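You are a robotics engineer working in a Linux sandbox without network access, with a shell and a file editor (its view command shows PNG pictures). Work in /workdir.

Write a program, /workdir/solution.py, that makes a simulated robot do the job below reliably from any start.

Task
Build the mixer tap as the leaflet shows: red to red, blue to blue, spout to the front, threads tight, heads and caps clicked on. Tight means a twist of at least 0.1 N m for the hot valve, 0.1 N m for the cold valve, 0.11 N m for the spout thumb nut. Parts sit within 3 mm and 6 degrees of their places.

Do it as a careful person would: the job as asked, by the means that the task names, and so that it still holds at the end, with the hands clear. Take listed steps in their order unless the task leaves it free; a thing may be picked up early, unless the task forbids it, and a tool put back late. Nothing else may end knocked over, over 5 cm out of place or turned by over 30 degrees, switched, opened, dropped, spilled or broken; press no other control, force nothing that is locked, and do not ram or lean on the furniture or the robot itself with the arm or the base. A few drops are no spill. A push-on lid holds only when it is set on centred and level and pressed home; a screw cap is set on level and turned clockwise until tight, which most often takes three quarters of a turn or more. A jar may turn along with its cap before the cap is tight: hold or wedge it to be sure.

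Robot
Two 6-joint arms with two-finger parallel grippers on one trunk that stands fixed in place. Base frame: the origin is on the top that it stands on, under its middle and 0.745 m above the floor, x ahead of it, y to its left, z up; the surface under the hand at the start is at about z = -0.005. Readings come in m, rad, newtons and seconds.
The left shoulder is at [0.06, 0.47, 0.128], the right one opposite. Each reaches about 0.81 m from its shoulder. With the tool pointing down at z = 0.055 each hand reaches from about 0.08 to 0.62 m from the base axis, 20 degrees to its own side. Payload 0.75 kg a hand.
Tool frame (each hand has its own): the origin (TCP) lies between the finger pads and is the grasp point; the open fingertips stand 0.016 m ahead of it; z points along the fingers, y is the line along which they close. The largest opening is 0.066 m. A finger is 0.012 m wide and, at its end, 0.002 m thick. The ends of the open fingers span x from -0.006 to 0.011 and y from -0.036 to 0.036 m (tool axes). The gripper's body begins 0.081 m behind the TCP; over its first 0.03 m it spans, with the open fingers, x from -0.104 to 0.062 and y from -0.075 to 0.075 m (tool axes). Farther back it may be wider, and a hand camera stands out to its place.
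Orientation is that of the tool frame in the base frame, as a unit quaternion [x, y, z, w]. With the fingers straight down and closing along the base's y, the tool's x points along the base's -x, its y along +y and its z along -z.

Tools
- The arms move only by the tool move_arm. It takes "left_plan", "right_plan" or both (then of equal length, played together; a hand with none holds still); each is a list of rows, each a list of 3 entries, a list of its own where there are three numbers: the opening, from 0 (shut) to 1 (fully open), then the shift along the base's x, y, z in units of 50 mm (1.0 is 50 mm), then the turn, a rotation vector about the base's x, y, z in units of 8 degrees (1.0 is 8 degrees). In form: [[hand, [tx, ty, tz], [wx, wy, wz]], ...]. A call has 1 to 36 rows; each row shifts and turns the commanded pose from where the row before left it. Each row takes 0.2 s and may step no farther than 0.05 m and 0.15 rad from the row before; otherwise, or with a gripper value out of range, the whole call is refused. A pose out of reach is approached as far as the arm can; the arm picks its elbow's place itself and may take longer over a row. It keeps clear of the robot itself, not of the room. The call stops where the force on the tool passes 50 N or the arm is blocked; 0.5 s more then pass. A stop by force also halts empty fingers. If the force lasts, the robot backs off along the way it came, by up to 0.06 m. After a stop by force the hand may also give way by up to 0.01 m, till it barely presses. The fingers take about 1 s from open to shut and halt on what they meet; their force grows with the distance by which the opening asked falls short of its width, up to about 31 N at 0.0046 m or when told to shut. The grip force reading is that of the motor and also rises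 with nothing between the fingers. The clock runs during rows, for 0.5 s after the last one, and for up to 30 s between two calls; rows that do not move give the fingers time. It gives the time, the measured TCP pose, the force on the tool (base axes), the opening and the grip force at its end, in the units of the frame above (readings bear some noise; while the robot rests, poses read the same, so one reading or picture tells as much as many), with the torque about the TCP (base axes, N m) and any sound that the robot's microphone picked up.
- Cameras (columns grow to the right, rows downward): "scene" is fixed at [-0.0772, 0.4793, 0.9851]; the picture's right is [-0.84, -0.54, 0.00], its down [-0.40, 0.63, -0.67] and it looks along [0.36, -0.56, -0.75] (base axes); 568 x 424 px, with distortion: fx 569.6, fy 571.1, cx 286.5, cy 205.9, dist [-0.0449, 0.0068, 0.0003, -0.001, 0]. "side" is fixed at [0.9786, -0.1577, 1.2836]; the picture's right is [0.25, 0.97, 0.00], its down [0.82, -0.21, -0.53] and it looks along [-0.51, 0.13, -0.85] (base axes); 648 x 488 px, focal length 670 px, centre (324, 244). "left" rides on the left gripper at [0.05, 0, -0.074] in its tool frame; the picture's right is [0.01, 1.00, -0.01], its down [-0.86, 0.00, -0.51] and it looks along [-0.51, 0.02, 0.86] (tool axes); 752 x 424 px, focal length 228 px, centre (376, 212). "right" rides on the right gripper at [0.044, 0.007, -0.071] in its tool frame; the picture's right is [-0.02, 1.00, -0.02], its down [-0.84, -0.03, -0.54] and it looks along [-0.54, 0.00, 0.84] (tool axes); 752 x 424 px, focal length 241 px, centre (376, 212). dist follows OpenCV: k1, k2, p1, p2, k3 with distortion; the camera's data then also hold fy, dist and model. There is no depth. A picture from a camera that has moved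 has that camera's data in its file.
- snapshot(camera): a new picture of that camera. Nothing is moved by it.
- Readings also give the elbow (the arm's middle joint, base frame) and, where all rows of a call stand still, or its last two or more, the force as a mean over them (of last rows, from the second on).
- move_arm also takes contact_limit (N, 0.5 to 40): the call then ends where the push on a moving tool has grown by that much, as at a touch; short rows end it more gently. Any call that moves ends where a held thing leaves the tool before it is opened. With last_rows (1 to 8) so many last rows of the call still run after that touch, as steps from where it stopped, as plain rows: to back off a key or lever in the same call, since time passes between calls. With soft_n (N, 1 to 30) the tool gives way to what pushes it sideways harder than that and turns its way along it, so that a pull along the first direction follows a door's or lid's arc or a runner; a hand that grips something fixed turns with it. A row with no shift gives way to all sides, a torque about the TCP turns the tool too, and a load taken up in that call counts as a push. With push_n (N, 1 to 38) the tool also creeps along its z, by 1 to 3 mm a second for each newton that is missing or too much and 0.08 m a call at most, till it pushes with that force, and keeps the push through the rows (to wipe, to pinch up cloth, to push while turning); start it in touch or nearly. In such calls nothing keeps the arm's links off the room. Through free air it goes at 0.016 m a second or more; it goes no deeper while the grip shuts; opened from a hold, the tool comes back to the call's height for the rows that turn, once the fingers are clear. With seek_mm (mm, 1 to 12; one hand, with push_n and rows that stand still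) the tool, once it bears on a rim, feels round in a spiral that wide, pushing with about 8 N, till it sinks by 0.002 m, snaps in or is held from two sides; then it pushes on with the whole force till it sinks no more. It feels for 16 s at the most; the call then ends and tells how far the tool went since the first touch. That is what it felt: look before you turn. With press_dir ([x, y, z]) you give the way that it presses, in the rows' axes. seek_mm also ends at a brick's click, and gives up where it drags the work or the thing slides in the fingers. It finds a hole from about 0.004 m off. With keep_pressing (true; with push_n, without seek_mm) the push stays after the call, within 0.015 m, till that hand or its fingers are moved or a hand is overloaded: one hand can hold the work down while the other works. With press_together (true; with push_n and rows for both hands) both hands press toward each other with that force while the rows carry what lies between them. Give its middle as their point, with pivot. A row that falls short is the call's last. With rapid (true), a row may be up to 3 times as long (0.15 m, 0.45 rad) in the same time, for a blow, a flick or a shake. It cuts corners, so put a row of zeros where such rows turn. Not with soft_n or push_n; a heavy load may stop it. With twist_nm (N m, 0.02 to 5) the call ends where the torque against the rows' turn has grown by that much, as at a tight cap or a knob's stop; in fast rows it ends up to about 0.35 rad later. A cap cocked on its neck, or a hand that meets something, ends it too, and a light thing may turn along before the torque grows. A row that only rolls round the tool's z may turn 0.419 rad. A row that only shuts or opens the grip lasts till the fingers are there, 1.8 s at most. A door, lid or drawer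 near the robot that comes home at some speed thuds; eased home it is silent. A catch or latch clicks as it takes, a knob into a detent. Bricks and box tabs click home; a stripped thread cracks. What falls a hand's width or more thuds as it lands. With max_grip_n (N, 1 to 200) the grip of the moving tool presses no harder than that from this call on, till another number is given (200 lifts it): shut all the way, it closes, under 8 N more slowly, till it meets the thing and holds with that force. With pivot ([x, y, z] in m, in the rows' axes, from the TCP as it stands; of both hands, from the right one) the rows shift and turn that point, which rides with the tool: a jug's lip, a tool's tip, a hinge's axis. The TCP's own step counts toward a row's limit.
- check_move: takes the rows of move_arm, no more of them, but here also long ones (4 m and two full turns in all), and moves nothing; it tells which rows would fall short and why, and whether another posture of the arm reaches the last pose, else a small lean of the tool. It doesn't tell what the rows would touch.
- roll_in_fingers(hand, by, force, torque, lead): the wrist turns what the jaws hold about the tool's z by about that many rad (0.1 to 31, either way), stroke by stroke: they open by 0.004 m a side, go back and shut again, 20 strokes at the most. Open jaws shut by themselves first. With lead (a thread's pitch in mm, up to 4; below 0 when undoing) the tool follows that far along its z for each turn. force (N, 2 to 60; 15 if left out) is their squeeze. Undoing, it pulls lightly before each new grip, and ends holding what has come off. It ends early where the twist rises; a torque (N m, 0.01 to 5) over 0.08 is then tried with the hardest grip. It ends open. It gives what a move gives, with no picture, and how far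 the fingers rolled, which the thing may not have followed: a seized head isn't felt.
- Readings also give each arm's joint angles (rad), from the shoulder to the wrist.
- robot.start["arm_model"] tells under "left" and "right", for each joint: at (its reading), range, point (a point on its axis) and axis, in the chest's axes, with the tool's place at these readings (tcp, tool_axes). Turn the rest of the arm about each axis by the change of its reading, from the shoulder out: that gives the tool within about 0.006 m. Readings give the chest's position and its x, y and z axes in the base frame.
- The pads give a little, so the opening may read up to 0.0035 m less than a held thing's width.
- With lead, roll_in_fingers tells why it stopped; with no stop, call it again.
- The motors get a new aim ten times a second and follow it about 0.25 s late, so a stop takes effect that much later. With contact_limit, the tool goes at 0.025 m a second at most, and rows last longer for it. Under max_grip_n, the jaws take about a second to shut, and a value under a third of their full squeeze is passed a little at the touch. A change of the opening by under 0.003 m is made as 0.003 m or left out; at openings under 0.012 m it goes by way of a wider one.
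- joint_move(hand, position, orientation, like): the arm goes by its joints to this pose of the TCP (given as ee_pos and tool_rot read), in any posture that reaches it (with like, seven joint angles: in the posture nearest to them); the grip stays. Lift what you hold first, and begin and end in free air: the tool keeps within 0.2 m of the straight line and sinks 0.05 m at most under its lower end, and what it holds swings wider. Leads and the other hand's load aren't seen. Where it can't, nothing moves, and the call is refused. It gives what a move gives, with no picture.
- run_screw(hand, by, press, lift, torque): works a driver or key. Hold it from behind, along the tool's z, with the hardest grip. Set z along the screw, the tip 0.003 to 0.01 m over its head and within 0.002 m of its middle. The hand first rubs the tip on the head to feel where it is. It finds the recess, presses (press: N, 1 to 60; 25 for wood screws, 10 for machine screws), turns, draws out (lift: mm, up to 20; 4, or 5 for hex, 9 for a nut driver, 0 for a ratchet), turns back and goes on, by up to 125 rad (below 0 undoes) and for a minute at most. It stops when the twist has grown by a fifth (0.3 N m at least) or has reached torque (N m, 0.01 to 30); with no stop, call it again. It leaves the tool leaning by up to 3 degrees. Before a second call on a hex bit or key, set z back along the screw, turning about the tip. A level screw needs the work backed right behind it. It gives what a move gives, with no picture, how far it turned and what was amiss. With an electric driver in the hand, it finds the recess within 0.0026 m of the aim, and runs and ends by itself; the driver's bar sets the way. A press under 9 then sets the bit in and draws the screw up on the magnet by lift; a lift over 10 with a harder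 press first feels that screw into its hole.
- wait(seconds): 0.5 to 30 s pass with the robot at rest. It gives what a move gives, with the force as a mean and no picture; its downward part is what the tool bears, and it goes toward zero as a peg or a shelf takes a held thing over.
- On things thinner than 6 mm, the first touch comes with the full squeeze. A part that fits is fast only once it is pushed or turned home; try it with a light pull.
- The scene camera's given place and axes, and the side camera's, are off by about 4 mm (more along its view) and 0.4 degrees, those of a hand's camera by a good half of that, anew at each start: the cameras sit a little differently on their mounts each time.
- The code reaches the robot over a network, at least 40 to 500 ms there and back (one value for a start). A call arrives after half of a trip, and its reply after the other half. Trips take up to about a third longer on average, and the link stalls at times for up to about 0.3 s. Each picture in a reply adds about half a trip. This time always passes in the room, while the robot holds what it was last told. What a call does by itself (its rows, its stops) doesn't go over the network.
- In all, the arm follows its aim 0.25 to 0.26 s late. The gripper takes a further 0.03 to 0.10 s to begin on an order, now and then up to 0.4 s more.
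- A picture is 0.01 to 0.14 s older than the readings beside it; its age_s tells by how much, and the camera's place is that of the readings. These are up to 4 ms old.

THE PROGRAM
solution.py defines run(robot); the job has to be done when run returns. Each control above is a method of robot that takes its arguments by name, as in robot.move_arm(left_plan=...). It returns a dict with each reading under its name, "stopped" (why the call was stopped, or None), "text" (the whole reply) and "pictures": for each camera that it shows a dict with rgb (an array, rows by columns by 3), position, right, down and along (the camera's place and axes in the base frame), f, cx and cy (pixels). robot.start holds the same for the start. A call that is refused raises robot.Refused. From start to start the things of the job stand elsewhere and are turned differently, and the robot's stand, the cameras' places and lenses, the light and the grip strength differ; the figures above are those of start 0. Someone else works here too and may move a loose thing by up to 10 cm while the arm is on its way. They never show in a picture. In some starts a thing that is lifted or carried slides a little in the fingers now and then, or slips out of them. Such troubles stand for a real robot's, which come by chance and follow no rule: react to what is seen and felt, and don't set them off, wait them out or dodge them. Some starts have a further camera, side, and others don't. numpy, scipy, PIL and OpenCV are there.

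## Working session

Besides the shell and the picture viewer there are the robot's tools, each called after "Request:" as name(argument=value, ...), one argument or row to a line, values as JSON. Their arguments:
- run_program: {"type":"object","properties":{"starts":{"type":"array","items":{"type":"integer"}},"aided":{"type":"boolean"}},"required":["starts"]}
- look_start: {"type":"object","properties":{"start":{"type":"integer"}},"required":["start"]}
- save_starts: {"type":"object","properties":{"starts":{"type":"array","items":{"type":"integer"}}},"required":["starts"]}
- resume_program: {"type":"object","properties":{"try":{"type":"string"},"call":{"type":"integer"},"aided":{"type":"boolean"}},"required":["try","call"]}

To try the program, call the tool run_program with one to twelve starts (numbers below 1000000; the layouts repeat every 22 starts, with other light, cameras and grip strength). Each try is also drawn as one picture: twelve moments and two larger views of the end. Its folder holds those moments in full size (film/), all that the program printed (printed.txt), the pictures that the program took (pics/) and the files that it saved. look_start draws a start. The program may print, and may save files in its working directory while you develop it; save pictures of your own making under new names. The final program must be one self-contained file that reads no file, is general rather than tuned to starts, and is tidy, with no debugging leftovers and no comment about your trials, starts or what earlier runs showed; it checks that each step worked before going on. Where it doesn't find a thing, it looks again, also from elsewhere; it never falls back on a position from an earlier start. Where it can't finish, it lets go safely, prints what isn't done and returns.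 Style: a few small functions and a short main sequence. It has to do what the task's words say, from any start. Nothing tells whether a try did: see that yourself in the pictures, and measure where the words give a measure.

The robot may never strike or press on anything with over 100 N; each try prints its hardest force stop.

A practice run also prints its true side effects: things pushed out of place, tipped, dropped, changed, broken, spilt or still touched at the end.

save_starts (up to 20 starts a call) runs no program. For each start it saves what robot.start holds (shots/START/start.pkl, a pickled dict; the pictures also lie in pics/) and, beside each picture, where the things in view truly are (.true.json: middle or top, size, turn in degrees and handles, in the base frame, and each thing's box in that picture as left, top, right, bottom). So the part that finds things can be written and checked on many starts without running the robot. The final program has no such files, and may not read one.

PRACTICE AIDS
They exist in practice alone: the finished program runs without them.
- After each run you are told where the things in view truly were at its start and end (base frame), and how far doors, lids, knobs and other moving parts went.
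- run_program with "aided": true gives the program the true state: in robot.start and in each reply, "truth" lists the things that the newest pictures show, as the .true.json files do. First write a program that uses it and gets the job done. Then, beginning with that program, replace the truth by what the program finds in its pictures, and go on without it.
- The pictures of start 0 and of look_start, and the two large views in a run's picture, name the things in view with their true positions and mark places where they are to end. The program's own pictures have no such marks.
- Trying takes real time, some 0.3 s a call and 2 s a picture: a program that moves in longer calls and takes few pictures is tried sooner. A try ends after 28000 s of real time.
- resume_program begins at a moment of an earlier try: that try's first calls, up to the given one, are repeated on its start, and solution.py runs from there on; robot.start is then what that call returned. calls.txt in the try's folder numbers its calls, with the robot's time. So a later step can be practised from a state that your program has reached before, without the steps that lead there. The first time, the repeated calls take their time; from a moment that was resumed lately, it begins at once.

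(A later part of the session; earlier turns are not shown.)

```bash
cd /workdir && wc -l src/* && cat src/10_geometry.py src/20_shapes.py src/30_view.py
```

```text
   82 src/10_geometry.py
  149 src/20_shapes.py
  152 src/30_view.py
  247 src/40_arm.py
   88 src/50_bench.py
  185 src/60_parts.py
  365 src/70_work.py
   60 src/80_main.py
 1328 total
"""Builds the mixer tap in the leaflet's order.

Lengths are in mm. The work is planned in the board's frame (origin on its top, x away from the
robot) at the kit's nominal size; every hand picture ties the soft arms to that frame anew.
"""
from dataclasses import dataclass, field, replace
from itertools import product
from operator import itemgetter

import cv2
import numpy as np
from numpy.linalg import inv, norm
from scipy.spatial.transform import Rotation

DEG = np.pi / 180
X, Y, Z = np.eye(3)
RANDOM = np.random.default_rng(0)
by_score = itemgetter(0)


class Trouble(Exception):
    """A step did not work."""


# ---------------------------------------------------------------- poses

def pose(place=(0, 0, 0), turn=(0, 0, 0)):
    T = np.eye(4)
    T[:3, :3] = cv2.Rodrigues(np.array(turn, float))[0]
    T[:3, 3] = place
    return T


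def spin(axis, angle):
    return pose(turn=axis * angle)


def apply(T, points):
    shift = T[:3, 3] if T.ndim == 2 else T[:, None, :3, 3]
    return points @ np.swapaxes(T[..., :3, :3], -1, -2) + shift


def twist(T):
    return np.r_[T[:3, 3], Rotation.from_matrix(T[:3, :3]).as_rotvec()]


def poses_of(twists):
    T = np.tile(np.eye(4), (len(twists), 1, 1))
    T[:, :3, :3], T[:, :3, 3] = Rotation.from_rotvec(twists[:, 3:]).as_matrix(), twists[:, :3]
    return T


def slopes(function, x):
    """How the pose function(x) shifts and turns in its own frame with each entry of x."""
    back = inv(function(x))
    return np.array([twist(back @ function(x + step)) for step in np.eye(len(x)) * 1e-5]).T / 1e-5


def doubt(T, shifts, turns):
    """The covariance of the pose T in its own frame, from mm and degrees along the outer frame's axes."""
    axes = np.kron(np.eye(2), T[:3, :3])
    return axes.T @ np.diag(np.r_[shifts, np.radians(turns)] ** 2) @ axes


def lean(T):
    return np.arccos(np.clip(T[2, 2], -1, 1))


def heading(T):
    return np.arctan2(T[1, 0] - T[0, 1], T[0, 0] + T[1, 1])


def wrap(angle, period=2 * np.pi):
    return (angle + period / 2) % period - period / 2


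def kalman(x, P, H, surprise, information):
    gain = P @ H.T @ information @ inv(np.eye(len(H)) + H @ P @ H.T @ information)
    P = P - gain @ H @ P
    return x + gain @ surprise, (P + P.T) / 2


# ---------------------------------------------------------------- shapes

# How the log of red, green and blue differs between the inside and the outside of an edge.
ANY, WARM, COOL = (0, 0, 0), (1, 0, -1), (-1, 0, 1)
RED, BLUE, GOLD = (0.75, -1.15, 0.4), (-0.6, 0, 0.6), (0, 1.2, -1.2)
DARK, LIGHT = (-0.2, -0.2, -0.2), (0.2, 0.2, 0.2)
RING = np.array([(np.cos(angle), np.sin(angle), 0) for angle in np.arange(0, 360, 4) * DEG])


@dataclass
class Shape:
    solids: list = field(default_factory=list)  # cylinders: radius, foot, top, cue of the outline or None
    rims: list = field(default_factory=list)    # circles: radius, height, cue[, inside lies below (1) or above (-1)]
    boxes: list = field(default_factory=list)   # lowest corner, highest corner, cue of the top's edge or None
    lines: list = field(default_factory=list)   # start, end, way to the outside, cue
    tubes: list = field(default_factory=list)   # start, end, radius
    arcs: list = field(default_factory=list)    # radius, height, cue, the half toward the eye (1) or away from it (-1)


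def port_shape(colour):
    return Shape([(25, 34, 40.5, None), (19, 40, 94.3, None), (19.15, 78.6, 90, colour), (13.7, 94, 97.2, None)],
                 [(24.8, 40.6, ANY), (19.15, 78.6, colour, -1), (19.15, 90, colour, 1), (13.7, 97.1, GOLD)])


def valve_shape(colour):
    return Shape([(7.5, 0, 2, None), (9.2, 1.5, 14, ANY), (9.5, 2.3, 8.2, colour), (16.2, 14, 17, ANY),
                  (14, 17, 30, None), (11.9, 30, 33, colour), (3.9, 33, 59, ANY)],
                 [(8, 0, ANY, -1), (9.5, 2.3, colour, -1), (9.5, 8.2, colour, 1), (16.2, 14, ANY),
                  (11.9, 30, colour, -1), (11.9, 33, colour, 1), (3.3, 59.5, ANY, 1)])


def head_shape(colour):
    return Shape([(12, 0, 9.5, None), (23, 9.5, 22, colour), (21, 22, 26, colour), (18, 26, 32, None)],
                 [(12, 0, ANY), (23, 9.5, colour), (18, 32, ANY), (8.5, 32, ANY)])


def cap_shape(colour):
    return Shape([(7, 0, 5.5, None), (10.4, 5.5, 15.6, colour)], arcs=[(10.05, 16, colour, -1), (10.5, 5.7, colour, 1)])


def finger_shape(opening):
    """The outline of both fingers, in the frame of their tips."""
    lines = [((15.1, 18.2, -37.1), (8, 2.95, -2), (1, 0.3, 0.3)), ((6, 0.25, 0.1), (-0.5, 0.25, 0), (0, -1, 0.3)),
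             ((-3.4, 0.55, -3), (-15.9, 4, -37.1), (-0.3, -1, 0))]
    return Shape(lines=[((a + Y * opening / 2) * side, (b + Y * opening / 2) * side, np.multiply(out, side), DARK)
                        for a, b, out in lines for side in ((1, 1, 1), (1, -1, 1))])


BOARD = Shape(boxes=[((-135, -300, -12), (135, 300, 0), WARM), ((-35, -125, 0), (35, 125, 34), ANY),
                     ((-10, -90, 56), (10, 90, 80), None)])
BLOCK = Shape(rims=[(10.3, 18.2, DARK)], boxes=[((-17, -17, 0), (17, 17, 18.2), ANY)])
POST = Shape([(19.5, 48, 89.6, None), (8.4, 89.6, 134, GOLD), (3, 134, 146, None)], [(19.4, 89.6, ANY), (8.4, 134, ANY)])
SEAL = Shape([(18.8, 0, 4, None)], arcs=[(18.6, 0, DARK, 1), (18.6, 4, DARK, -1), (14.2, 4, LIGHT, 1)])
PEG = Shape([(17, 0, 8, None), (13.1, 8, 15, None)])
BEARING = Shape([(19.1, 0, 5, None)], [(18.9, 0, ANY), (18.9, 5, ANY), (9.8, 5, ANY)])
SHROUD = Shape([(21.5, 0, 22, ANY)], [(21.5, 0, ANY), (21.1, 22, ANY), (4.7, 22, ANY)])
NUT = Shape([(12, 0, 3.5, None), (16.5, 3.5, 13.5, ANY), (14, 13.5, 18, None)], [(16.5, 3.5, ANY), (16.5, 13.5, ANY), (13.5, 18, ANY)])
BEND = np.array([(19, 0, 18), (43, 0, 21.5), (123, 0, 57.2), (136, 0, 55.5), (151, 0, 35)]) * (-1, 1, 1)
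SPOUT = Shape([(18.2, 0, 39, ANY)], [(18.2, 0, ANY), (18.2, 39, ANY), (9.3, 39, ANY)], tubes=[(a, b, 7) for a, b in zip(BEND, BEND[1:])])
ROOM = Shape(boxes=[((-2000, -2000, -200), (2000, 2000, -12), None)]
             + [((165 + 0.68 * z, -225, -12), (370, 225, z), None) for z in range(0, 270, 20)])
MAST = Shape([(52, 0, 55, None), (40, 55, 115, None), (24, 115, 700, None)])
PEDESTAL = Shape([(65, 0, 85, None), (88, 85, 200, None)], boxes=[((-200, -102, -20), (102, 102, 5), None)])
FIXED = [(BOARD, pose()), (POST, pose()), (port_shape(RED), pose(Y * 90)), (port_shape(BLUE), pose(Y * -90)),
         (BLOCK, pose((-90, 180, 0))), (BLOCK, pose((-90, -180, 0)))]


def contour(shape, eye):
    """Rows of point, step along the edge, way to the outside and cue, in the shape's frame."""
    lines, rows = list(shape.lines), []
    for radius, height, cue, *side in shape.rims:
        rows.append((RING * radius + Z * height, np.cross(Z, RING) * radius * 4 * DEG, Z * side[0] if side else RING, cue))
    for radius, height, cue, half in shape.arcs:
        arc = RING[(RING @ eye - radius) * (eye[2] - height) * half > 0]
        rows.append((arc * radius + Z * height, np.cross(Z, arc) * radius * 4 * DEG, arc, cue))
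    for (radius, foot, top, cue), side in product(shape.solids, (-1, 1)):
        if cue and norm(eye[:2]) > radius:
            way = spin(Z, np.arctan2(eye[1], eye[0]) + side * np.arccos(radius / norm(eye[:2])))[:3, 0]
            lines.append((way * radius + Z * foot, way * radius + Z * top, way, cue))
    for (start, end, radius), side in product(shape.tubes, (-1, 1)):
        way = np.cross(end - start, eye - start) * side
        lines.append((start + way * radius / norm(way), end + way * radius / norm(way), way / norm(way), ANY))
    for (start, knee, radius), (_, end, _) in zip(shape.tubes, shape.tubes[1:]):
        along, *across = np.linalg.svd([eye - knee])[2]
        arc = RING[::3, :2] @ across
        arc = arc[(arc @ (knee - start) > 0) & (arc @ (knee - end) > 0)]
        rows.append((knee + arc * radius, np.cross(along, arc) * radius * 12 * DEG, arc, ANY))
    for (x, y, _), (far_x, far_y, top), cue in shape.boxes:
        if cue:
            corners = np.array([(x, y, top), (far_x, y, top), (far_x, far_y, top), (x, far_y, top)])
            lines += zip(corners, np.roll(corners, 1, 0), (-X, -Y, X, Y), [cue] * 4)
    for start, end, outside, cue in lines:
        count = int(norm(np.subtract(end, start)) / 1.5) + 1
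        step = np.subtract(end, start) / count
        rows.append((start + (np.arange(count)[:, None] + 0.5) * step, step, outside, cue))
    return np.vstack([np.hstack(np.broadcast_arrays(*row)) for row in rows])


def hidden(points, eye, bodies):
    """Which points lie behind one of the bodies (pairs of shape and pose)."""
    behind = np.zeros(len(points), bool)
    for shape, T in bodies:
        start = apply(inv(T), points)
        ray = apply(inv(T), eye) - start + 1e-9
        nearest = -(start[:, :2] * ray[:, :2]).sum(1) / (ray[:, :2] ** 2).sum(1)
        for radius, foot, top, _ in shape.solids:
            first, last = np.sort(np.clip((np.array([[foot + 0.2], [top - 0.2]]) - start[:, 2]) / ray[:, 2], 0, 1), 0)
            passing = start[:, :2] + np.clip(nearest, first, last)[:, None] * ray[:, :2]
            behind |= (last > first) & (norm(passing, axis=1) < radius - 0.3)
        for low, high, _ in shape.boxes:
            first, last = np.sort([(np.add(low, 0.3) - start) / ray, (np.add(high, -0.3) - start) / ray], 0)
            behind |= last.min(1).clip(0, 1) > first.max(1).clip(0, 1)
    return behind


def distance(points, bodies):
    """How far each point lies from the nearest of the bodies; below zero inside one."""
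    nearest = np.full(points.shape[:-1], np.inf)
    for shape, T in bodies:
        local = apply(inv(T), points)
        out, up = np.hypot(local[..., 0], local[..., 1]), local[..., 2]
        gaps = [np.stack([out - radius, np.maximum(foot - up, up - top)]) for radius, foot, top, _ in shape.solids]
        gaps += [np.moveaxis(np.maximum(low - local, local - high), -1, 0) for low, high, _ in shape.boxes]
        for start, end, radius in shape.tubes:
            share = ((local - start) @ (end - start) / norm(end - start) ** 2).clip(0, 1)
            gaps.append(norm(local - start - share[..., None] * (end - start), axis=-1)[None] - radius)
        for gap in gaps:
            nearest = np.minimum(nearest, np.sqrt((gap.clip(0) ** 2).sum(0)) + np.minimum(gap.max(0), 0))
    return nearest


def skin(shape):
    """Points that span the shape."""
    rings = [RING[::6] * radius + Z * height for radius, foot, top, _ in shape.solids for height in (foot, top)]
    return np.vstack(rings + [np.linspace(start, end, 6) - Z * radius for start, end, radius in shape.tubes])


def floor(points):
    """The height of the board or the table under each point."""
    return np.where((np.abs(points[..., :2]) < (135, 300)).all(-1), 0, -12)


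def resting(shape, T):
    """The pose (or poses) T, let down till the shape touches the floor."""
    points, T = apply(T, skin(shape)), T.copy()
    T[..., 2, 3] += (floor(points) - points[..., 2]).max(-1)
    return T


# ---------------------------------------------------------------- pictures

def camera_pose(picture):
    axes = np.array([picture[name] for name in ("right", "down", "along")]).T
    return pose(np.array(picture["position"]) * 1000, Rotation.from_matrix(axes).as_rotvec())


def tinted(log_rgb, colour):
    return ((log_rgb @ colour - 0.17) / 0.15).clip(0, 1)


class View:
    """A picture with its camera's pose T."""

    def __init__(self, picture, T):
        self.T = T
        self.focal = np.array([picture["f"], picture.get("fy", picture["f"])])
        self.centre = np.array([picture["cx"], picture["cy"]]) - 0.5
        self.bend = picture.get("dist", (0, 0))
        self.rgb = cv2.GaussianBlur(picture["rgb"].astype(np.float32), (0, 0), 0.8)
        self.log = np.log(self.rgb + 24)
        self.clear = np.pad(np.ones(np.array(self.rgb.shape[:2]) - 6, np.uint8), 3)
        self.gradients = {}

    def pixels(self, local):
        flat = local[..., :2] / np.maximum(local[..., 2:], 1)
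        if self.bend[0]:
            r2 = np.minimum((flat ** 2).sum(-1, keepdims=True), 1)
            flat = flat * (1 + self.bend[0] * r2 + self.bend[1] * r2 ** 2)
        return np.clip(flat * self.focal + self.centre, -9e3, 9e3)

    def at(self, image, uv):
        u, v = np.moveaxis(np.rint(uv).astype(int), -1, 0)
        return image[v.clip(0, image.shape[0] - 1), u.clip(0, image.shape[1] - 1)]

    def sample(self, image, points):
        return self.at(image, self.pixels(apply(inv(self.T), points)))

    def cover(self, local):
        """Marks what lies behind the hull of these points (camera frame) as hidden."""
        cv2.fillConvexPoly(self.clear, cv2.convexHull(self.pixels(local).round().astype(np.int32)), 0)

    def project(self, edges, T):
        """Pixels, outward normals and lengths of the edges of a thing at pose (or poses) T."""
        T = inv(self.T) @ T
        uv, ahead, outside = (self.pixels(apply(T, edges[:, :3] + step)) for step in (0, edges[:, 3:6], edges[:, 6:9]))
        length = norm(ahead - uv, axis=-1) + 1e-9
        normal = (ahead - uv)[..., ::-1] * (1, -1) / length[..., None]
        return uv, normal * np.sign((normal * (outside - uv)).sum(-1, keepdims=True)), length

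    def edges(self, bodies, others, frame, spacing=3):
        """The bodies' edges that show, about `spacing` pixels apart, in the given frame."""
        rows, eye = [], self.T[:3, 3]
        for shape, T in bodies:
            local, M = contour(shape, apply(inv(T), eye)), inv(frame) @ T
            rows.append(np.c_[apply(M, local[:, :3]), local[:, 3:6] @ M[:3, :3].T, local[:, 6:9] @ M[:3, :3].T, local[:, 9:]])
        rows = np.vstack(rows)
        uv, _, length = self.project(rows, frame)
        rows = rows[(self.at(self.clear, uv) > 0) & (np.diff(np.cumsum(length) // spacing, prepend=0) > 0)]
        return rows[~hidden(apply(frame, rows[:, :3]), eye, [*bodies, *others])]

    def scores(self, edges, poses, blur):
        """For each of some like poses, how well the picture bears out the edges: 0 for not at all, at most 1."""
        if blur not in self.gradients:
            soft = cv2.GaussianBlur(self.log, (0, 0), blur) * np.hypot(blur, 1) / 10
            self.gradients[blur] = np.dstack([cv2.Sobel(soft, -1, k, 1 - k) * self.clear[..., None] for k in (1, 0)])
        result, cue = [], edges[:, 9:].astype(np.float32)
        nu, nv = self.project(edges, poses[len(poses) // 2])[1].astype(np.float32).T[..., None]
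        for batch in np.array_split(inv(self.T) @ poses, len(poses) * len(edges) // 100000 + 1):
            du, dv = np.split(self.at(self.gradients[blur], self.pixels(apply(batch, edges[:, :3]))), 2, -1)
            across, along = du * nu + dv * nv, du * nv - dv * nu
            power, stray, tint = (np.einsum("...i,...i", a, b) for a, b in ((across, across), (along, along), (across, cue)))
            score = np.maximum(power - 3 * stray, 0) / (power + 0.001) * np.where(cue.any(1), np.tanh(-tint / 0.02), 1)
            result.append(score.sum(-1) / max(len(edges), 12))
        return np.concatenate(result)

    def paint(self, colour, place, known):
        """A mask of where the colour shows round a place, but not on known things."""
        mask = tinted(self.log, colour) * self.clear
        (rows, columns), eye = np.nonzero(mask), self.T[:3, 3]
        rays = np.c_[(np.c_[columns, rows] - self.centre) / self.focal, np.ones(len(rows))] @ self.T[:3, :3].T
        points = eye + rays * (rays @ (place - eye) / (rays ** 2).sum(1))[:, None]
        near = norm(points - place, axis=1) < 45
        near[near] = ~hidden(points[near] + rays[near] * 25, eye, [body for body in known if not body[0].boxes])
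        mask[rows, columns] *= near
        return mask

    def overlaps(self, shape, colour, mask, poses):
        """For each of some like poses, how well the shape's faces of that colour cover the mask: 0 to 1."""
        T = inv(self.T) @ poses[len(poses) // 2]
        points = np.vstack([RING * (radius - max(up - top, 0)) + Z * min(up, top) for radius, foot, top, cue in shape.solids
                            if cue == colour for up in np.arange(foot + 0.4, top + radius, 0.8)])
        points, grain = points[~hidden(apply(T, points), np.zeros(3), [(shape, T)])], max(1, self.focal[0] / T[2, 3])
        points = points[np.unique(self.pixels(apply(T, points)) // grain @ (1, 1e4), return_index=True)[1]]
        return 2 * self.sample(mask, apply(poses, points)).sum(1) / (len(points) + mask.sum() / grain ** 2 + 1)

    def search(self, edges, T, spread):
        """The pose round T that the picture bears out best."""
        def scatter(count, share):
            return poses_of(RANDOM.multivariate_normal(np.zeros(6), spread, count, "ignore") * share)

        edges, best, share = edges[::len(edges) // 120 + 1], T[None], 1.3
        span = np.median(norm(self.project(edges, T @ scatter(30, 1))[0] - self.project(edges, T)[0], axis=-1))
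        while span * share > 1:
            count = int(np.clip(15 * (span * share) ** 2, 400, 8000))
            poses = np.insert(best[RANDOM.integers(len(best), size=count)] @ scatter(count, share), count // 2, best[0], 0)
            best = poses[np.argsort(-self.scores(edges, poses, int(np.clip(span * share / 3, 1, 3))))[:12]]
            share /= 2.2
        return best[0]

    def match(self, edges, T, reach):
        """The nearest strong edge across each modelled one: pixel, normal and weight."""
        uv, normal, _ = self.project(edges, T)
        offsets = np.arange(-reach - 1.5, reach + 1.6, 0.5)
        spots = (uv[:, None] + offsets[:, None] * normal[:, None]).astype(np.float32)
        rgb = cv2.remap(self.rgb, spots, None, cv2.INTER_CUBIC, borderMode=cv2.BORDER_REPLICATE).clip(0) + 24
        step = norm(rgb[:, 3:-1] - rgb[:, 1:-3], axis=2)
        before, here, after = step[:, :-2], step[:, 1:-1], step[:, 2:]
        change, cue = np.log(rgb[:, :-6] / rgb[:, 6:]), edges[:, None, 9:]
        agree = np.where(cue.any(2), np.tanh((change * cue).sum(2) / 0.06).clip(0), 1)
        strength = np.tanh((norm(change, axis=2) - 0.05) / 0.25).clip(0) * agree * ((here > before) & (here >= after))
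        best = np.arange(len(uv)), (strength * here ** 0.25 * np.exp(-(offsets[3:-3] / reach) ** 2)).argmax(1)
        shift = offsets[3:-3] + 0.25 * ((after - before) / np.maximum(2 * here - before - after, 1e-6)).clip(-1, 1)
        return uv + shift[best][:, None] * normal, normal, strength[best]

    def fit(self, edges, T, expected, spread):
        """Pulls the pose T onto the picture: pose, what the picture tells of it, and the share of edges found."""
        points, stiffness = edges[:, :3], inv(spread)
        moves = np.array([np.broadcast_to(a, points.shape) for a in np.eye(3)] + [np.cross(a, points) for a in np.eye(3)])
        for reach in (5, 4, 3, 2, 2):
            found, normal, strength = self.match(edges, T, reach)
            uv = self.pixels(apply(inv(self.T) @ T, points))
            J = ((self.pixels(apply(inv(self.T) @ T, points + 1e-4 * moves)) - uv) * normal).sum(2).T / 1e-4
            gap, strayed, change = ((found - uv) * normal).sum(1), twist(inv(expected) @ T), np.zeros(6)
            for _ in range(4):
                close = 1 / (1 + ((gap - J @ change) * 3 / reach) ** 2)
                weighted = J.T * strength * close * 0.5
                change = np.linalg.solve(weighted @ J + stiffness, weighted @ gap - stiffness @ strayed)
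            T = T @ pose(change[:3], change[3:])
        return T, weighted @ J, np.mean(np.minimum(3 * strength, 1) * close)

    def track(self, bodies, others, T, spread):
        """Where the frame T, which carries the bodies, truly is: as `fit` gives it."""
        edges = self.edges(bodies, others, T)
        if len(edges) >= 15:
            found = self.search(edges, T, spread)
            edges = self.edges([(shape, found @ inv(T) @ place) for shape, place in bodies], others, found)
            if len(edges) >= 15:
                return self.fit(edges, found, T, spread)
        return T, np.zeros((6, 6)), 0.0
```

```bash
cd /workdir && cat src/40_arm.py src/50_bench.py
```

```text
# ---------------------------------------------------------------- arms

TIPS = 16.4                 # the tool's frame here lies at the fingertips, this far ahead of the TCP
UPPER, CRANK, FORE, HAND = np.hypot(60, 300), np.arctan2(60, 300), 300, 200 + TIPS
LOWEST = np.array([-3.0, -1.75, 0.42, -2.9, -1.75, -2.85])
HIGHEST = np.array([3.0, 1.17, 3.0, 2.9, 2.12, 2.85])
PARKED = np.array([0, -0.33, 1.6, 0, 1.87, 0])
DOWN = spin(Y, np.pi)
WIDE = 66
BLADE = np.array([(-3.3, -0.8, 1), (8.7, -0.8, 1), (8.7, 3, 1), (-23, 4.5, -55), (20, 4.5, -55), (20, 27, -55)])
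KNUCKLE = np.array([(23, 8, -55), (23, 70, -52), (-25, 5, -70), (19, 70, -76), (-25, 70, -76)])
BODY = np.array([*product(range(-45, 41, 17), (-75, -60, -45, 45, 60, 75), (-97, -115, -135)),
                 *product(np.linspace(-104, 62, 11), range(-30, 31, 15), (-97, -135)),
                 *product((40, 62), (-20, 0, 20), (-85,)), *product((-25, 25), (-25, 25), range(-160, -260, -25))])


def forearm(side, q):
    return pose((60, 470 * side, 128), Z * q[0]) @ spin(Y, q[1]) @ pose((60, 0, 300), Y * q[2]) @ pose(Z * FORE)


def fingertips(side, q):
    return forearm(side, q) @ spin(Z, q[3]) @ spin(Y, q[4]) @ pose(Z * HAND, Z * q[5])


def joints(side, T, like):
    """The joint angles for the fingertips' pose T in the base frame, with the wrist's posture nearest to `like`."""
    x, y, z = apply(T, -Z * HAND) - (60, 470 * side, 128)
    bend = np.arccos(np.clip((x * x + y * y + z * z - UPPER ** 2 - FORE ** 2) / (2 * UPPER * FORE), -1, 1))
    shoulder = np.arctan2(np.hypot(x, y), z) - np.arctan2(FORE * np.sin(bend), UPPER + FORE * np.cos(bend))
    q = [np.arctan2(y, x), shoulder - CRANK, bend + CRANK]
    R = inv(forearm(side, q)) @ T
    roll = like[3] + wrap(np.arctan2(R[1, 2], R[0, 2]) - like[3], np.pi)
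    R = spin(Z, -roll) @ R
    return np.array([*q, roll, np.arctan2(R[0, 2], R[2, 2]), like[5] + wrap(np.arctan2(R[1, 0], R[1, 1]) - like[5])])


def gripper(opening):
    """Points on the outside of the fingers and the gripper's body."""
    finger = np.array([(x, opening / 2 + y, -z) for z in (0, 6, 13, 22, 33, 45, 58, 72)
                       for x in np.linspace(-2.3 - 0.3 * z, 7.7 + 0.2 * z, 3) for y in (1 + 0.2 * z, 2.4 + 0.45 * z)])
    return np.vstack([finger, finger * (1, -1, 1), BODY])


def on_board(state, T):
    """A pose in the base frame, given in the board's; the state begins with the board's place, heading and size."""
    T = inv(pose(state[:3], Z * state[3])) @ T
    T[:3, 3] /= state[4]
    return T


class Arm:
    """One arm. Its joints read off by errors that the bench learns, and trail their aim by sag and friction."""
    OFFSET = np.array([0.02, 0.012, 0.015, 0.04, 0.04, 0.05])
    DRIFT = np.array([0.0015, 0.003, 0.004, 0.003, 0.003, 0.003])
    MOUNT = np.array([1.5, 1.5, 3, 0.004, 0.004, 0.004])
    SAG = np.array([0, 0.017, 0.008, 0, 0.001, 0])
    FRICTION = np.array([0.0045, 0.009, 0.007, 0.0025, 0.0025, 0.005])

    def __init__(self, bench, name, side):
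        self.bench, self.name, self.side = bench, name, side
        self.offset, self.drift, self.shift = np.arange(18).reshape(3, 6) + (5 if side > 0 else 23)
        self.signs = np.array([-side, 1, 1, -side, 1, -side])
        self.sag, self.failures = self.SAG, []
        self.read(bench.robot.start)
        self.aim, self.seen, self.jaws, self.load, self.mount = self.q, self.q, WIDE, None, None

    def read(self, reply):
        """Takes the joints from a reply; the TCP's place is read more finely than they are."""
        q = np.delete(reply[self.name + "_joint angles"], 2) * self.signs
        miss = apply(inv(fingertips(self.side, q)), np.array(reply[self.name + "_ee_pos"]) * 1000) + Z * TIPS
        self.q = q + np.linalg.pinv(slopes(lambda v: fingertips(self.side, v) @ pose(-Z * TIPS), q)[:3]) @ miss
        self.opening, self.reply = reply[self.name + "_opening"] * 1000, reply
        self.force, self.torque = np.array(reply[self.name + "_wrist_force"]), np.array(reply[self.name + "_ft_torque"])

    def call(self, control, **arguments):
        self.read(self.bench.call(control, **arguments))

    def frame(self, state, q):
        return fingertips(self.side, q + state[self.offset] + state[self.drift])

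    def tool(self, q=None):
        return on_board(self.bench.state, self.frame(self.bench.state, self.q if q is None else q))

    def lens(self, state):
        return self.mount @ pose(*state[self.shift].reshape(2, 3))

    def solve(self, T, like=np.zeros(6)):
        state = self.bench.state
        T = pose(state[:3], Z * state[3]) @ pose(T[:3, 3] * (state[4] - 1)) @ T
        return joints(self.side, T, like) - state[self.offset] - state[self.drift]

    def reach(self, T, like):
        """Like `solve`, but the tool leans outward where the arm is too short for it."""
        q = self.solve(T, like)
        for angle in np.arange(1, 60) * DEG:
            if q[2] > LOWEST[2]:
                break
            across = spin(Z, q[0] - self.bench.state[3])[:3, 1]
            q = self.solve(pose(T[:3, 3], -across * angle) @ pose(-T[:3, 3]) @ T, like)
        return np.clip(q, LOWEST - 0.1, HIGHEST + 0.05)

    def play(self, aims, **options):
        rows, last = [], fingertips(self.side, self.aim) @ pose(-Z * TIPS)
        for aim in aims:
            T = fingertips(self.side, aim) @ pose(-Z * TIPS)
            shift, turn = (T - last)[:3, 3] / 50, twist(T @ inv(last))[3:] / (8 * DEG)
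            count = int(max(norm(shift), norm(turn))) + 1
            rows += [[float(self.jaws / WIDE), *np.round([shift / count, turn / count], 6).tolist()]] * count
            last = T
        for first in range(0, len(rows), 36):
            self.call("move_arm", **{self.name + "_plan": rows[first:first + 36]}, **options)
            if self.reply["stopped"]:
                self.aim = self.q - self.sag
                if "left the tool" not in self.reply["stopped"]:
                    raise Trouble(self.reply["stopped"])
                return self.jump(aims[-1])  # soft parts cause this stop too
        self.aim = aims[-1]

    def jump(self, aim):
        """Goes to an aim by the joints, which also makes it known again after a stop."""
        T = fingertips(self.side, aim) @ pose(-Z * TIPS)
        try:
            self.call("joint_move", hand=self.name, position=(T[:3, 3] / 1000).tolist(),
                      orientation=Rotation.from_matrix(T[:3, :3]).as_quat().tolist(),
                      like=np.insert(aim * self.signs, 2, 0).tolist())
        except self.bench.robot.Refused:
            self.play(np.linspace(self.aim, aim, 16))
        self.aim = aim

    def note_sag(self, change, limit=0.018):
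        self.sag = self.SAG + (self.sag + change - self.SAG).clip(-limit, limit)

    def follow(self, path, free=True):
        """Leads the joints along a path, making up for their sag and friction."""
        aims, way = [], np.zeros(6)
        for last, q in zip([self.q, *path], path):
            way = (way + (q - last) / 0.002).clip(-1, 1)
            aims.append(q - self.sag + way * self.FRICTION)
        self.play([*aims, aims[-1]])
        if free and np.abs(self.q - path[-1]).max() < 0.04:
            self.note_sag(0.6 * (self.q - path[-1]))

    def glide(self, T, step=20, free=True):
        """Moves the tool straight to T and slows down at the end."""
        start, path = self.tool(), [self.q]
        change = twist(inv(start) @ T)
        count = int(max(norm(change[:3]) / step, norm(change[3:]) / 0.1)) + 1
        for share in (*np.arange(1, count) / count, 1 - 0.3 / count, 1):
            path.append(self.reach(start @ pose(*change.reshape(2, 3) * share), path[-1]))
        self.follow(path[1:], free)

    def nudge(self, shift, **options):
        """Shifts the aim without turning it, which the joints follow most smoothly."""
        shift, T = apply(spin(Z, self.bench.state[3]), shift), fingertips(self.side, self.aim)
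        self.play([joints(self.side, pose(shift * share) @ T, self.aim) for share in (0.55, 0.85, 1)], **options)

    def inch(self, shift, free=True):
        """Moves the tool by a small shift; the aim goes farther, to take up the slack of friction."""
        J, before, order = np.kron(np.eye(2), self.tool()[:3, :3]) @ slopes(self.tool, self.q), self.q, shift
        slack = 0.75 * self.FRICTION
        for _ in range(12):
            strain = (self.aim + self.sag - self.q).clip(-slack, slack) + np.linalg.pinv(J)[:, :3] @ order
            order = order + 0.6 * (shift - J[:3] @ (strain - strain.clip(-slack, slack)))
        self.nudge(order)
        strain = self.aim + self.sag - self.q
        moved = self.q - before - (self.q - before).clip(-0.001, 0.001)
        self.note_sag(free * ((strain + 3 * moved).clip(-self.FRICTION, self.FRICTION) - strain))

    def creep(self, goal, within, up=Z):
        """Goes down to a point in short steps and corrects sideways as it goes."""
        held_up = 0
        for _ in range(16):
            height = (self.tool()[:3, 3] - goal) @ up
            miss = goal + up * height - self.tool()[:3, 3]
            if held_up > 6 or height < 0.5 and norm(miss) < within:
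                break
            drop = np.clip(height - 2 * max(norm(miss) - within, 0), 0, 3)
            self.inch((0.65 * miss).clip(-2.5, 2.5) - up * drop)
            held_up = max(0, held_up + (self.tool()[:3, 3] - goal) @ up - height + drop)

    def sink(self, goal):
        """Goes down to a point, or until something holds the tool up; it yields sideways."""
        held_up = 0
        while held_up < 6 and self.tool()[2, 3] > goal[2] + 0.8:
            miss = goal - self.tool()[:3, 3]
            self.inch(np.r_[0.5 * (miss - miss.clip(-0.7, 0.7))[:2], max(miss[2], -4)], free=False)
            held_up = max(0, held_up + self.tool()[2, 3] - goal[2] - max(0, -miss[2] - 4))

    def feel_round(self, T):
        """Circles ever wider round the pose T with a light push down, till the tool drops into a hole."""
        lowest = self.tool()[2, 3]
        for step in range(32):
            angles = (step + np.array([1, 2, 3]) / 3) * np.pi / 4
            self.follow([self.reach(pose(spin(Z, a)[:3, 0] * a / 5 - Z * 4.5) @ T, self.q) for a in angles], free=False)
            if self.tool()[2, 3] < lowest - 2:
                return True
        return False

    def clearance(self, tools, bodies):
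        points = gripper(self.opening) / self.bench.state[4]
        if self.load:
            points = np.vstack([points, apply(self.load.in_hand, skin(self.load.shape))])
        return distance(apply(np.array(tools), points), bodies).min()

    def travel(self, q):
        """Goes to these joint angles over whatever stands in the way, and no higher than it must."""
        ends, bodies, ways = [(self.tool(), self.q), (self.tool(q), q)], self.bench.obstacles(self.load), []
        for height in range(int(min(260, *(T[2, 3] for T, _ in ends))), 280, 20):
            up, over = (self.reach(pose(Z * max(height - T[2, 3], 0)) @ T, like) for T, like in ends)
            tools = [self.tool(v) for v in np.linspace(up, over, int(np.abs(over - up).max() / 0.04) + 2)]
            ways.append((min(self.clearance(tools, bodies), 20) - 0.01 * height, up, over))
        _, up, over = max(ways, key=by_score)
        if self.tool(up)[2, 3] > self.tool()[2, 3] + 1:
            self.glide(self.tool(up))
        self.note_sag(0, 0.006)
        for between in np.linspace(self.q, over, int(np.abs(over - self.q).max() / 1.3) + 2)[1:]:
            self.jump(between - self.sag)
        self.glide(ends[1][0])

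    def grip(self, opening, **options):
        """Moves the fingers, after taking the strain out of the joints."""
        self.play([self.q - self.sag])
        self.jaws = opening
        self.play([self.aim] * 2, **options)

    def holds(self, part):
        return abs(self.opening / self.bench.state[4] - part.width) < 1.4 + 0.12 * part.width

    def look(self):
        """Takes a picture with the hand's camera and learns from it where the hand truly is."""
        picture = self.bench.call("snapshot", camera=self.name)["pictures"][self.name]
        view = View(picture, None)
        if self.mount is None:
            self.mount = inv(fingertips(self.side, self.q)) @ camera_pose(picture)
            self.bench.learn(View(picture, None), self.lens, [(finger_shape(WIDE + 0.2), pose())], [])
        miss = twist(inv(fingertips(self.side, self.q) @ self.mount) @ camera_pose(picture)) * (1, 1, 1, 500, 500, 500)
        J = slopes(lambda q: fingertips(self.side, q) @ self.mount, self.q).T * (1, 1, 1, 500, 500, 500)
        self.q = self.q + np.linalg.solve(J @ J.T + 2500 * np.eye(6), J @ miss)
        for hull, side in product((BLADE, KNUCKLE), (1, -1)):
            view.cover(apply(inv(self.lens(self.bench.state)), (hull + Y * self.opening / 2) * (1, side, 1)))
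        self.bench.fade(self.drift, self.DRIFT, 0.95 * np.exp(-norm(self.q - self.seen)))
        self.seen = self.q
        view.located = self.bench.learn(view, lambda state: on_board(state, self.frame(state, self.q) @ self.lens(state)),
                                        FIXED, self.bench.loose())
        return view


# ---------------------------------------------------------------- the bench

LOOKOUTS = [(-20, 120, -75), (-130, 200, -10), (-80, 300, -55), (60, 300, -120), (120, 200, -165)]  # x, y, degrees


def find_board(picture):
    """The board's place, heading and size, from the wood's colour in a fixed camera's picture; and how well it fits."""
    view = View(picture, camera_pose(picture))
    ground = np.moveaxis(np.mgrid[-100:720:4, -600:600:4, 7:8], 0, -1)[:, :, 0]
    warmth = view.sample(view.log @ WARM, ground)
    warmth = (warmth - np.median(warmth)).clip(0, 0.4).astype(np.float32) * view.sample(view.clear, ground)
    patch = np.moveaxis(np.mgrid[-220:221:4, -360:361:4, :1], 0, -1)[:, :, 0]
    found = []
    for turn, size in product(np.arange(-20, 21) * DEG, np.arange(0.9, 1.11, 0.02)):
        outline = floor(apply(spin(Z, -turn), patch) / (size + 0.005)).astype(np.float32)
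        _, score, _, (column, row) = cv2.minMaxLoc(cv2.matchTemplate(warmth, outline, cv2.TM_CCOEFF_NORMED))
        found.append((score, [*ground[row, column] - patch[0, 0], turn, size]))
    return max(found)


class Bench:
    """What is known of the board's pose, the arms' errors and the parts."""

    def __init__(self, robot, parts):
        self.robot, self.parts, self.sounds = robot, parts, ""
        self.arms = [Arm(self, "left", 1), Arm(self, "right", -1)]
        self.state = np.r_[0, 0, 0, 0, 1, np.zeros(36)]
        self.spread = np.diag(np.r_[10, 12, 5, DEG, 0.015, np.tile(np.r_[Arm.OFFSET, Arm.DRIFT, Arm.MOUNT], 2)] ** 2)

    def call(self, control, **arguments):
        reply = getattr(self.robot, control)(**arguments)
        self.sounds += reply["text"].partition("heard:")[2].partition("\n")[0]
        return reply

    def loose(self, but=None):
        return [(part.shape, part.pose) for part in self.parts if part.pose is not None and part is not but]

    def obstacles(self, but=None):
        robot = [(MAST, pose()), (PEDESTAL, pose((60, 470, 0))), (PEDESTAL, pose((60, -470, 0)))]
        pegs = [(PEG, pose(part.peg[:3, 3] * (1, 1, 0))) for part in self.parts if part.peg is not None]
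        return [*FIXED, (ROOM, pose()), *pegs, *[(shape, on_board(self.state, T)) for shape, T in robot], *self.loose(but)]

    def arms_out(self):
        return [arm for arm in self.arms if np.abs(arm.q - PARKED).max() > 0.15]

    def make_way(self, but=None):
        for arm in self.arms_out():
            if arm is not but:
                arm.travel(PARKED)

    def survey(self, stray):
        """Pictures of the whole bench, from places that differ each time by about `stray`."""
        for arm in self.arms:
            self.make_way(arm)
            arm.jaws = WIDE
            for x, y, turn in RANDOM.normal(LOOKOUTS, stray):
                arm.travel(arm.reach(pose((x, y * arm.side, 200), Z * turn * DEG * arm.side) @ DOWN, PARKED))
                view = arm.look()
                if view.located:
                    yield view

    def fade(self, entries, size, kept):
        """Lets some entries of the state wander, as they do with an arm's posture."""
        self.state[entries] *= kept
        self.spread[entries] *= kept
        self.spread[:, entries] *= kept
        self.spread[entries, entries] += (1 - kept ** 2) * size ** 2

    def learn(self, view, camera, bodies, others):
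        """Corrects the state so that the bodies, seen from camera(state), lie where the view shows them."""
        def trial(shove):
            P = self.spread + np.diag(np.r_[shove, shove, 0, shove / 300, np.zeros(37)] ** 2)
            found, information, quality = view.track(bodies, others, view.T, H @ P @ H.T)
            return quality - 0.027 * shove ** 0.5, found, information, P

        view.T, H, expected = camera(self.state), -slopes(camera, self.state), self.state
        quality, found, information, P = max(map(trial, (0.1, 5)), key=by_score)  # the board can slide
        if quality < 0.45:
            quality, found, information, P = trial(20)
        if quality > 0.45:
            for _ in range(2):
                surprise = twist(inv(view.T) @ found @ inv(view.T) @ camera(self.state)) + H @ (self.state - expected)
                self.state = expected + P @ H.T @ np.linalg.solve(H @ P @ H.T, surprise)
            self.spread = kalman(self.state, P, H, surprise, information)[1]
            view.T = camera(self.state)
        return quality > 0.45
```

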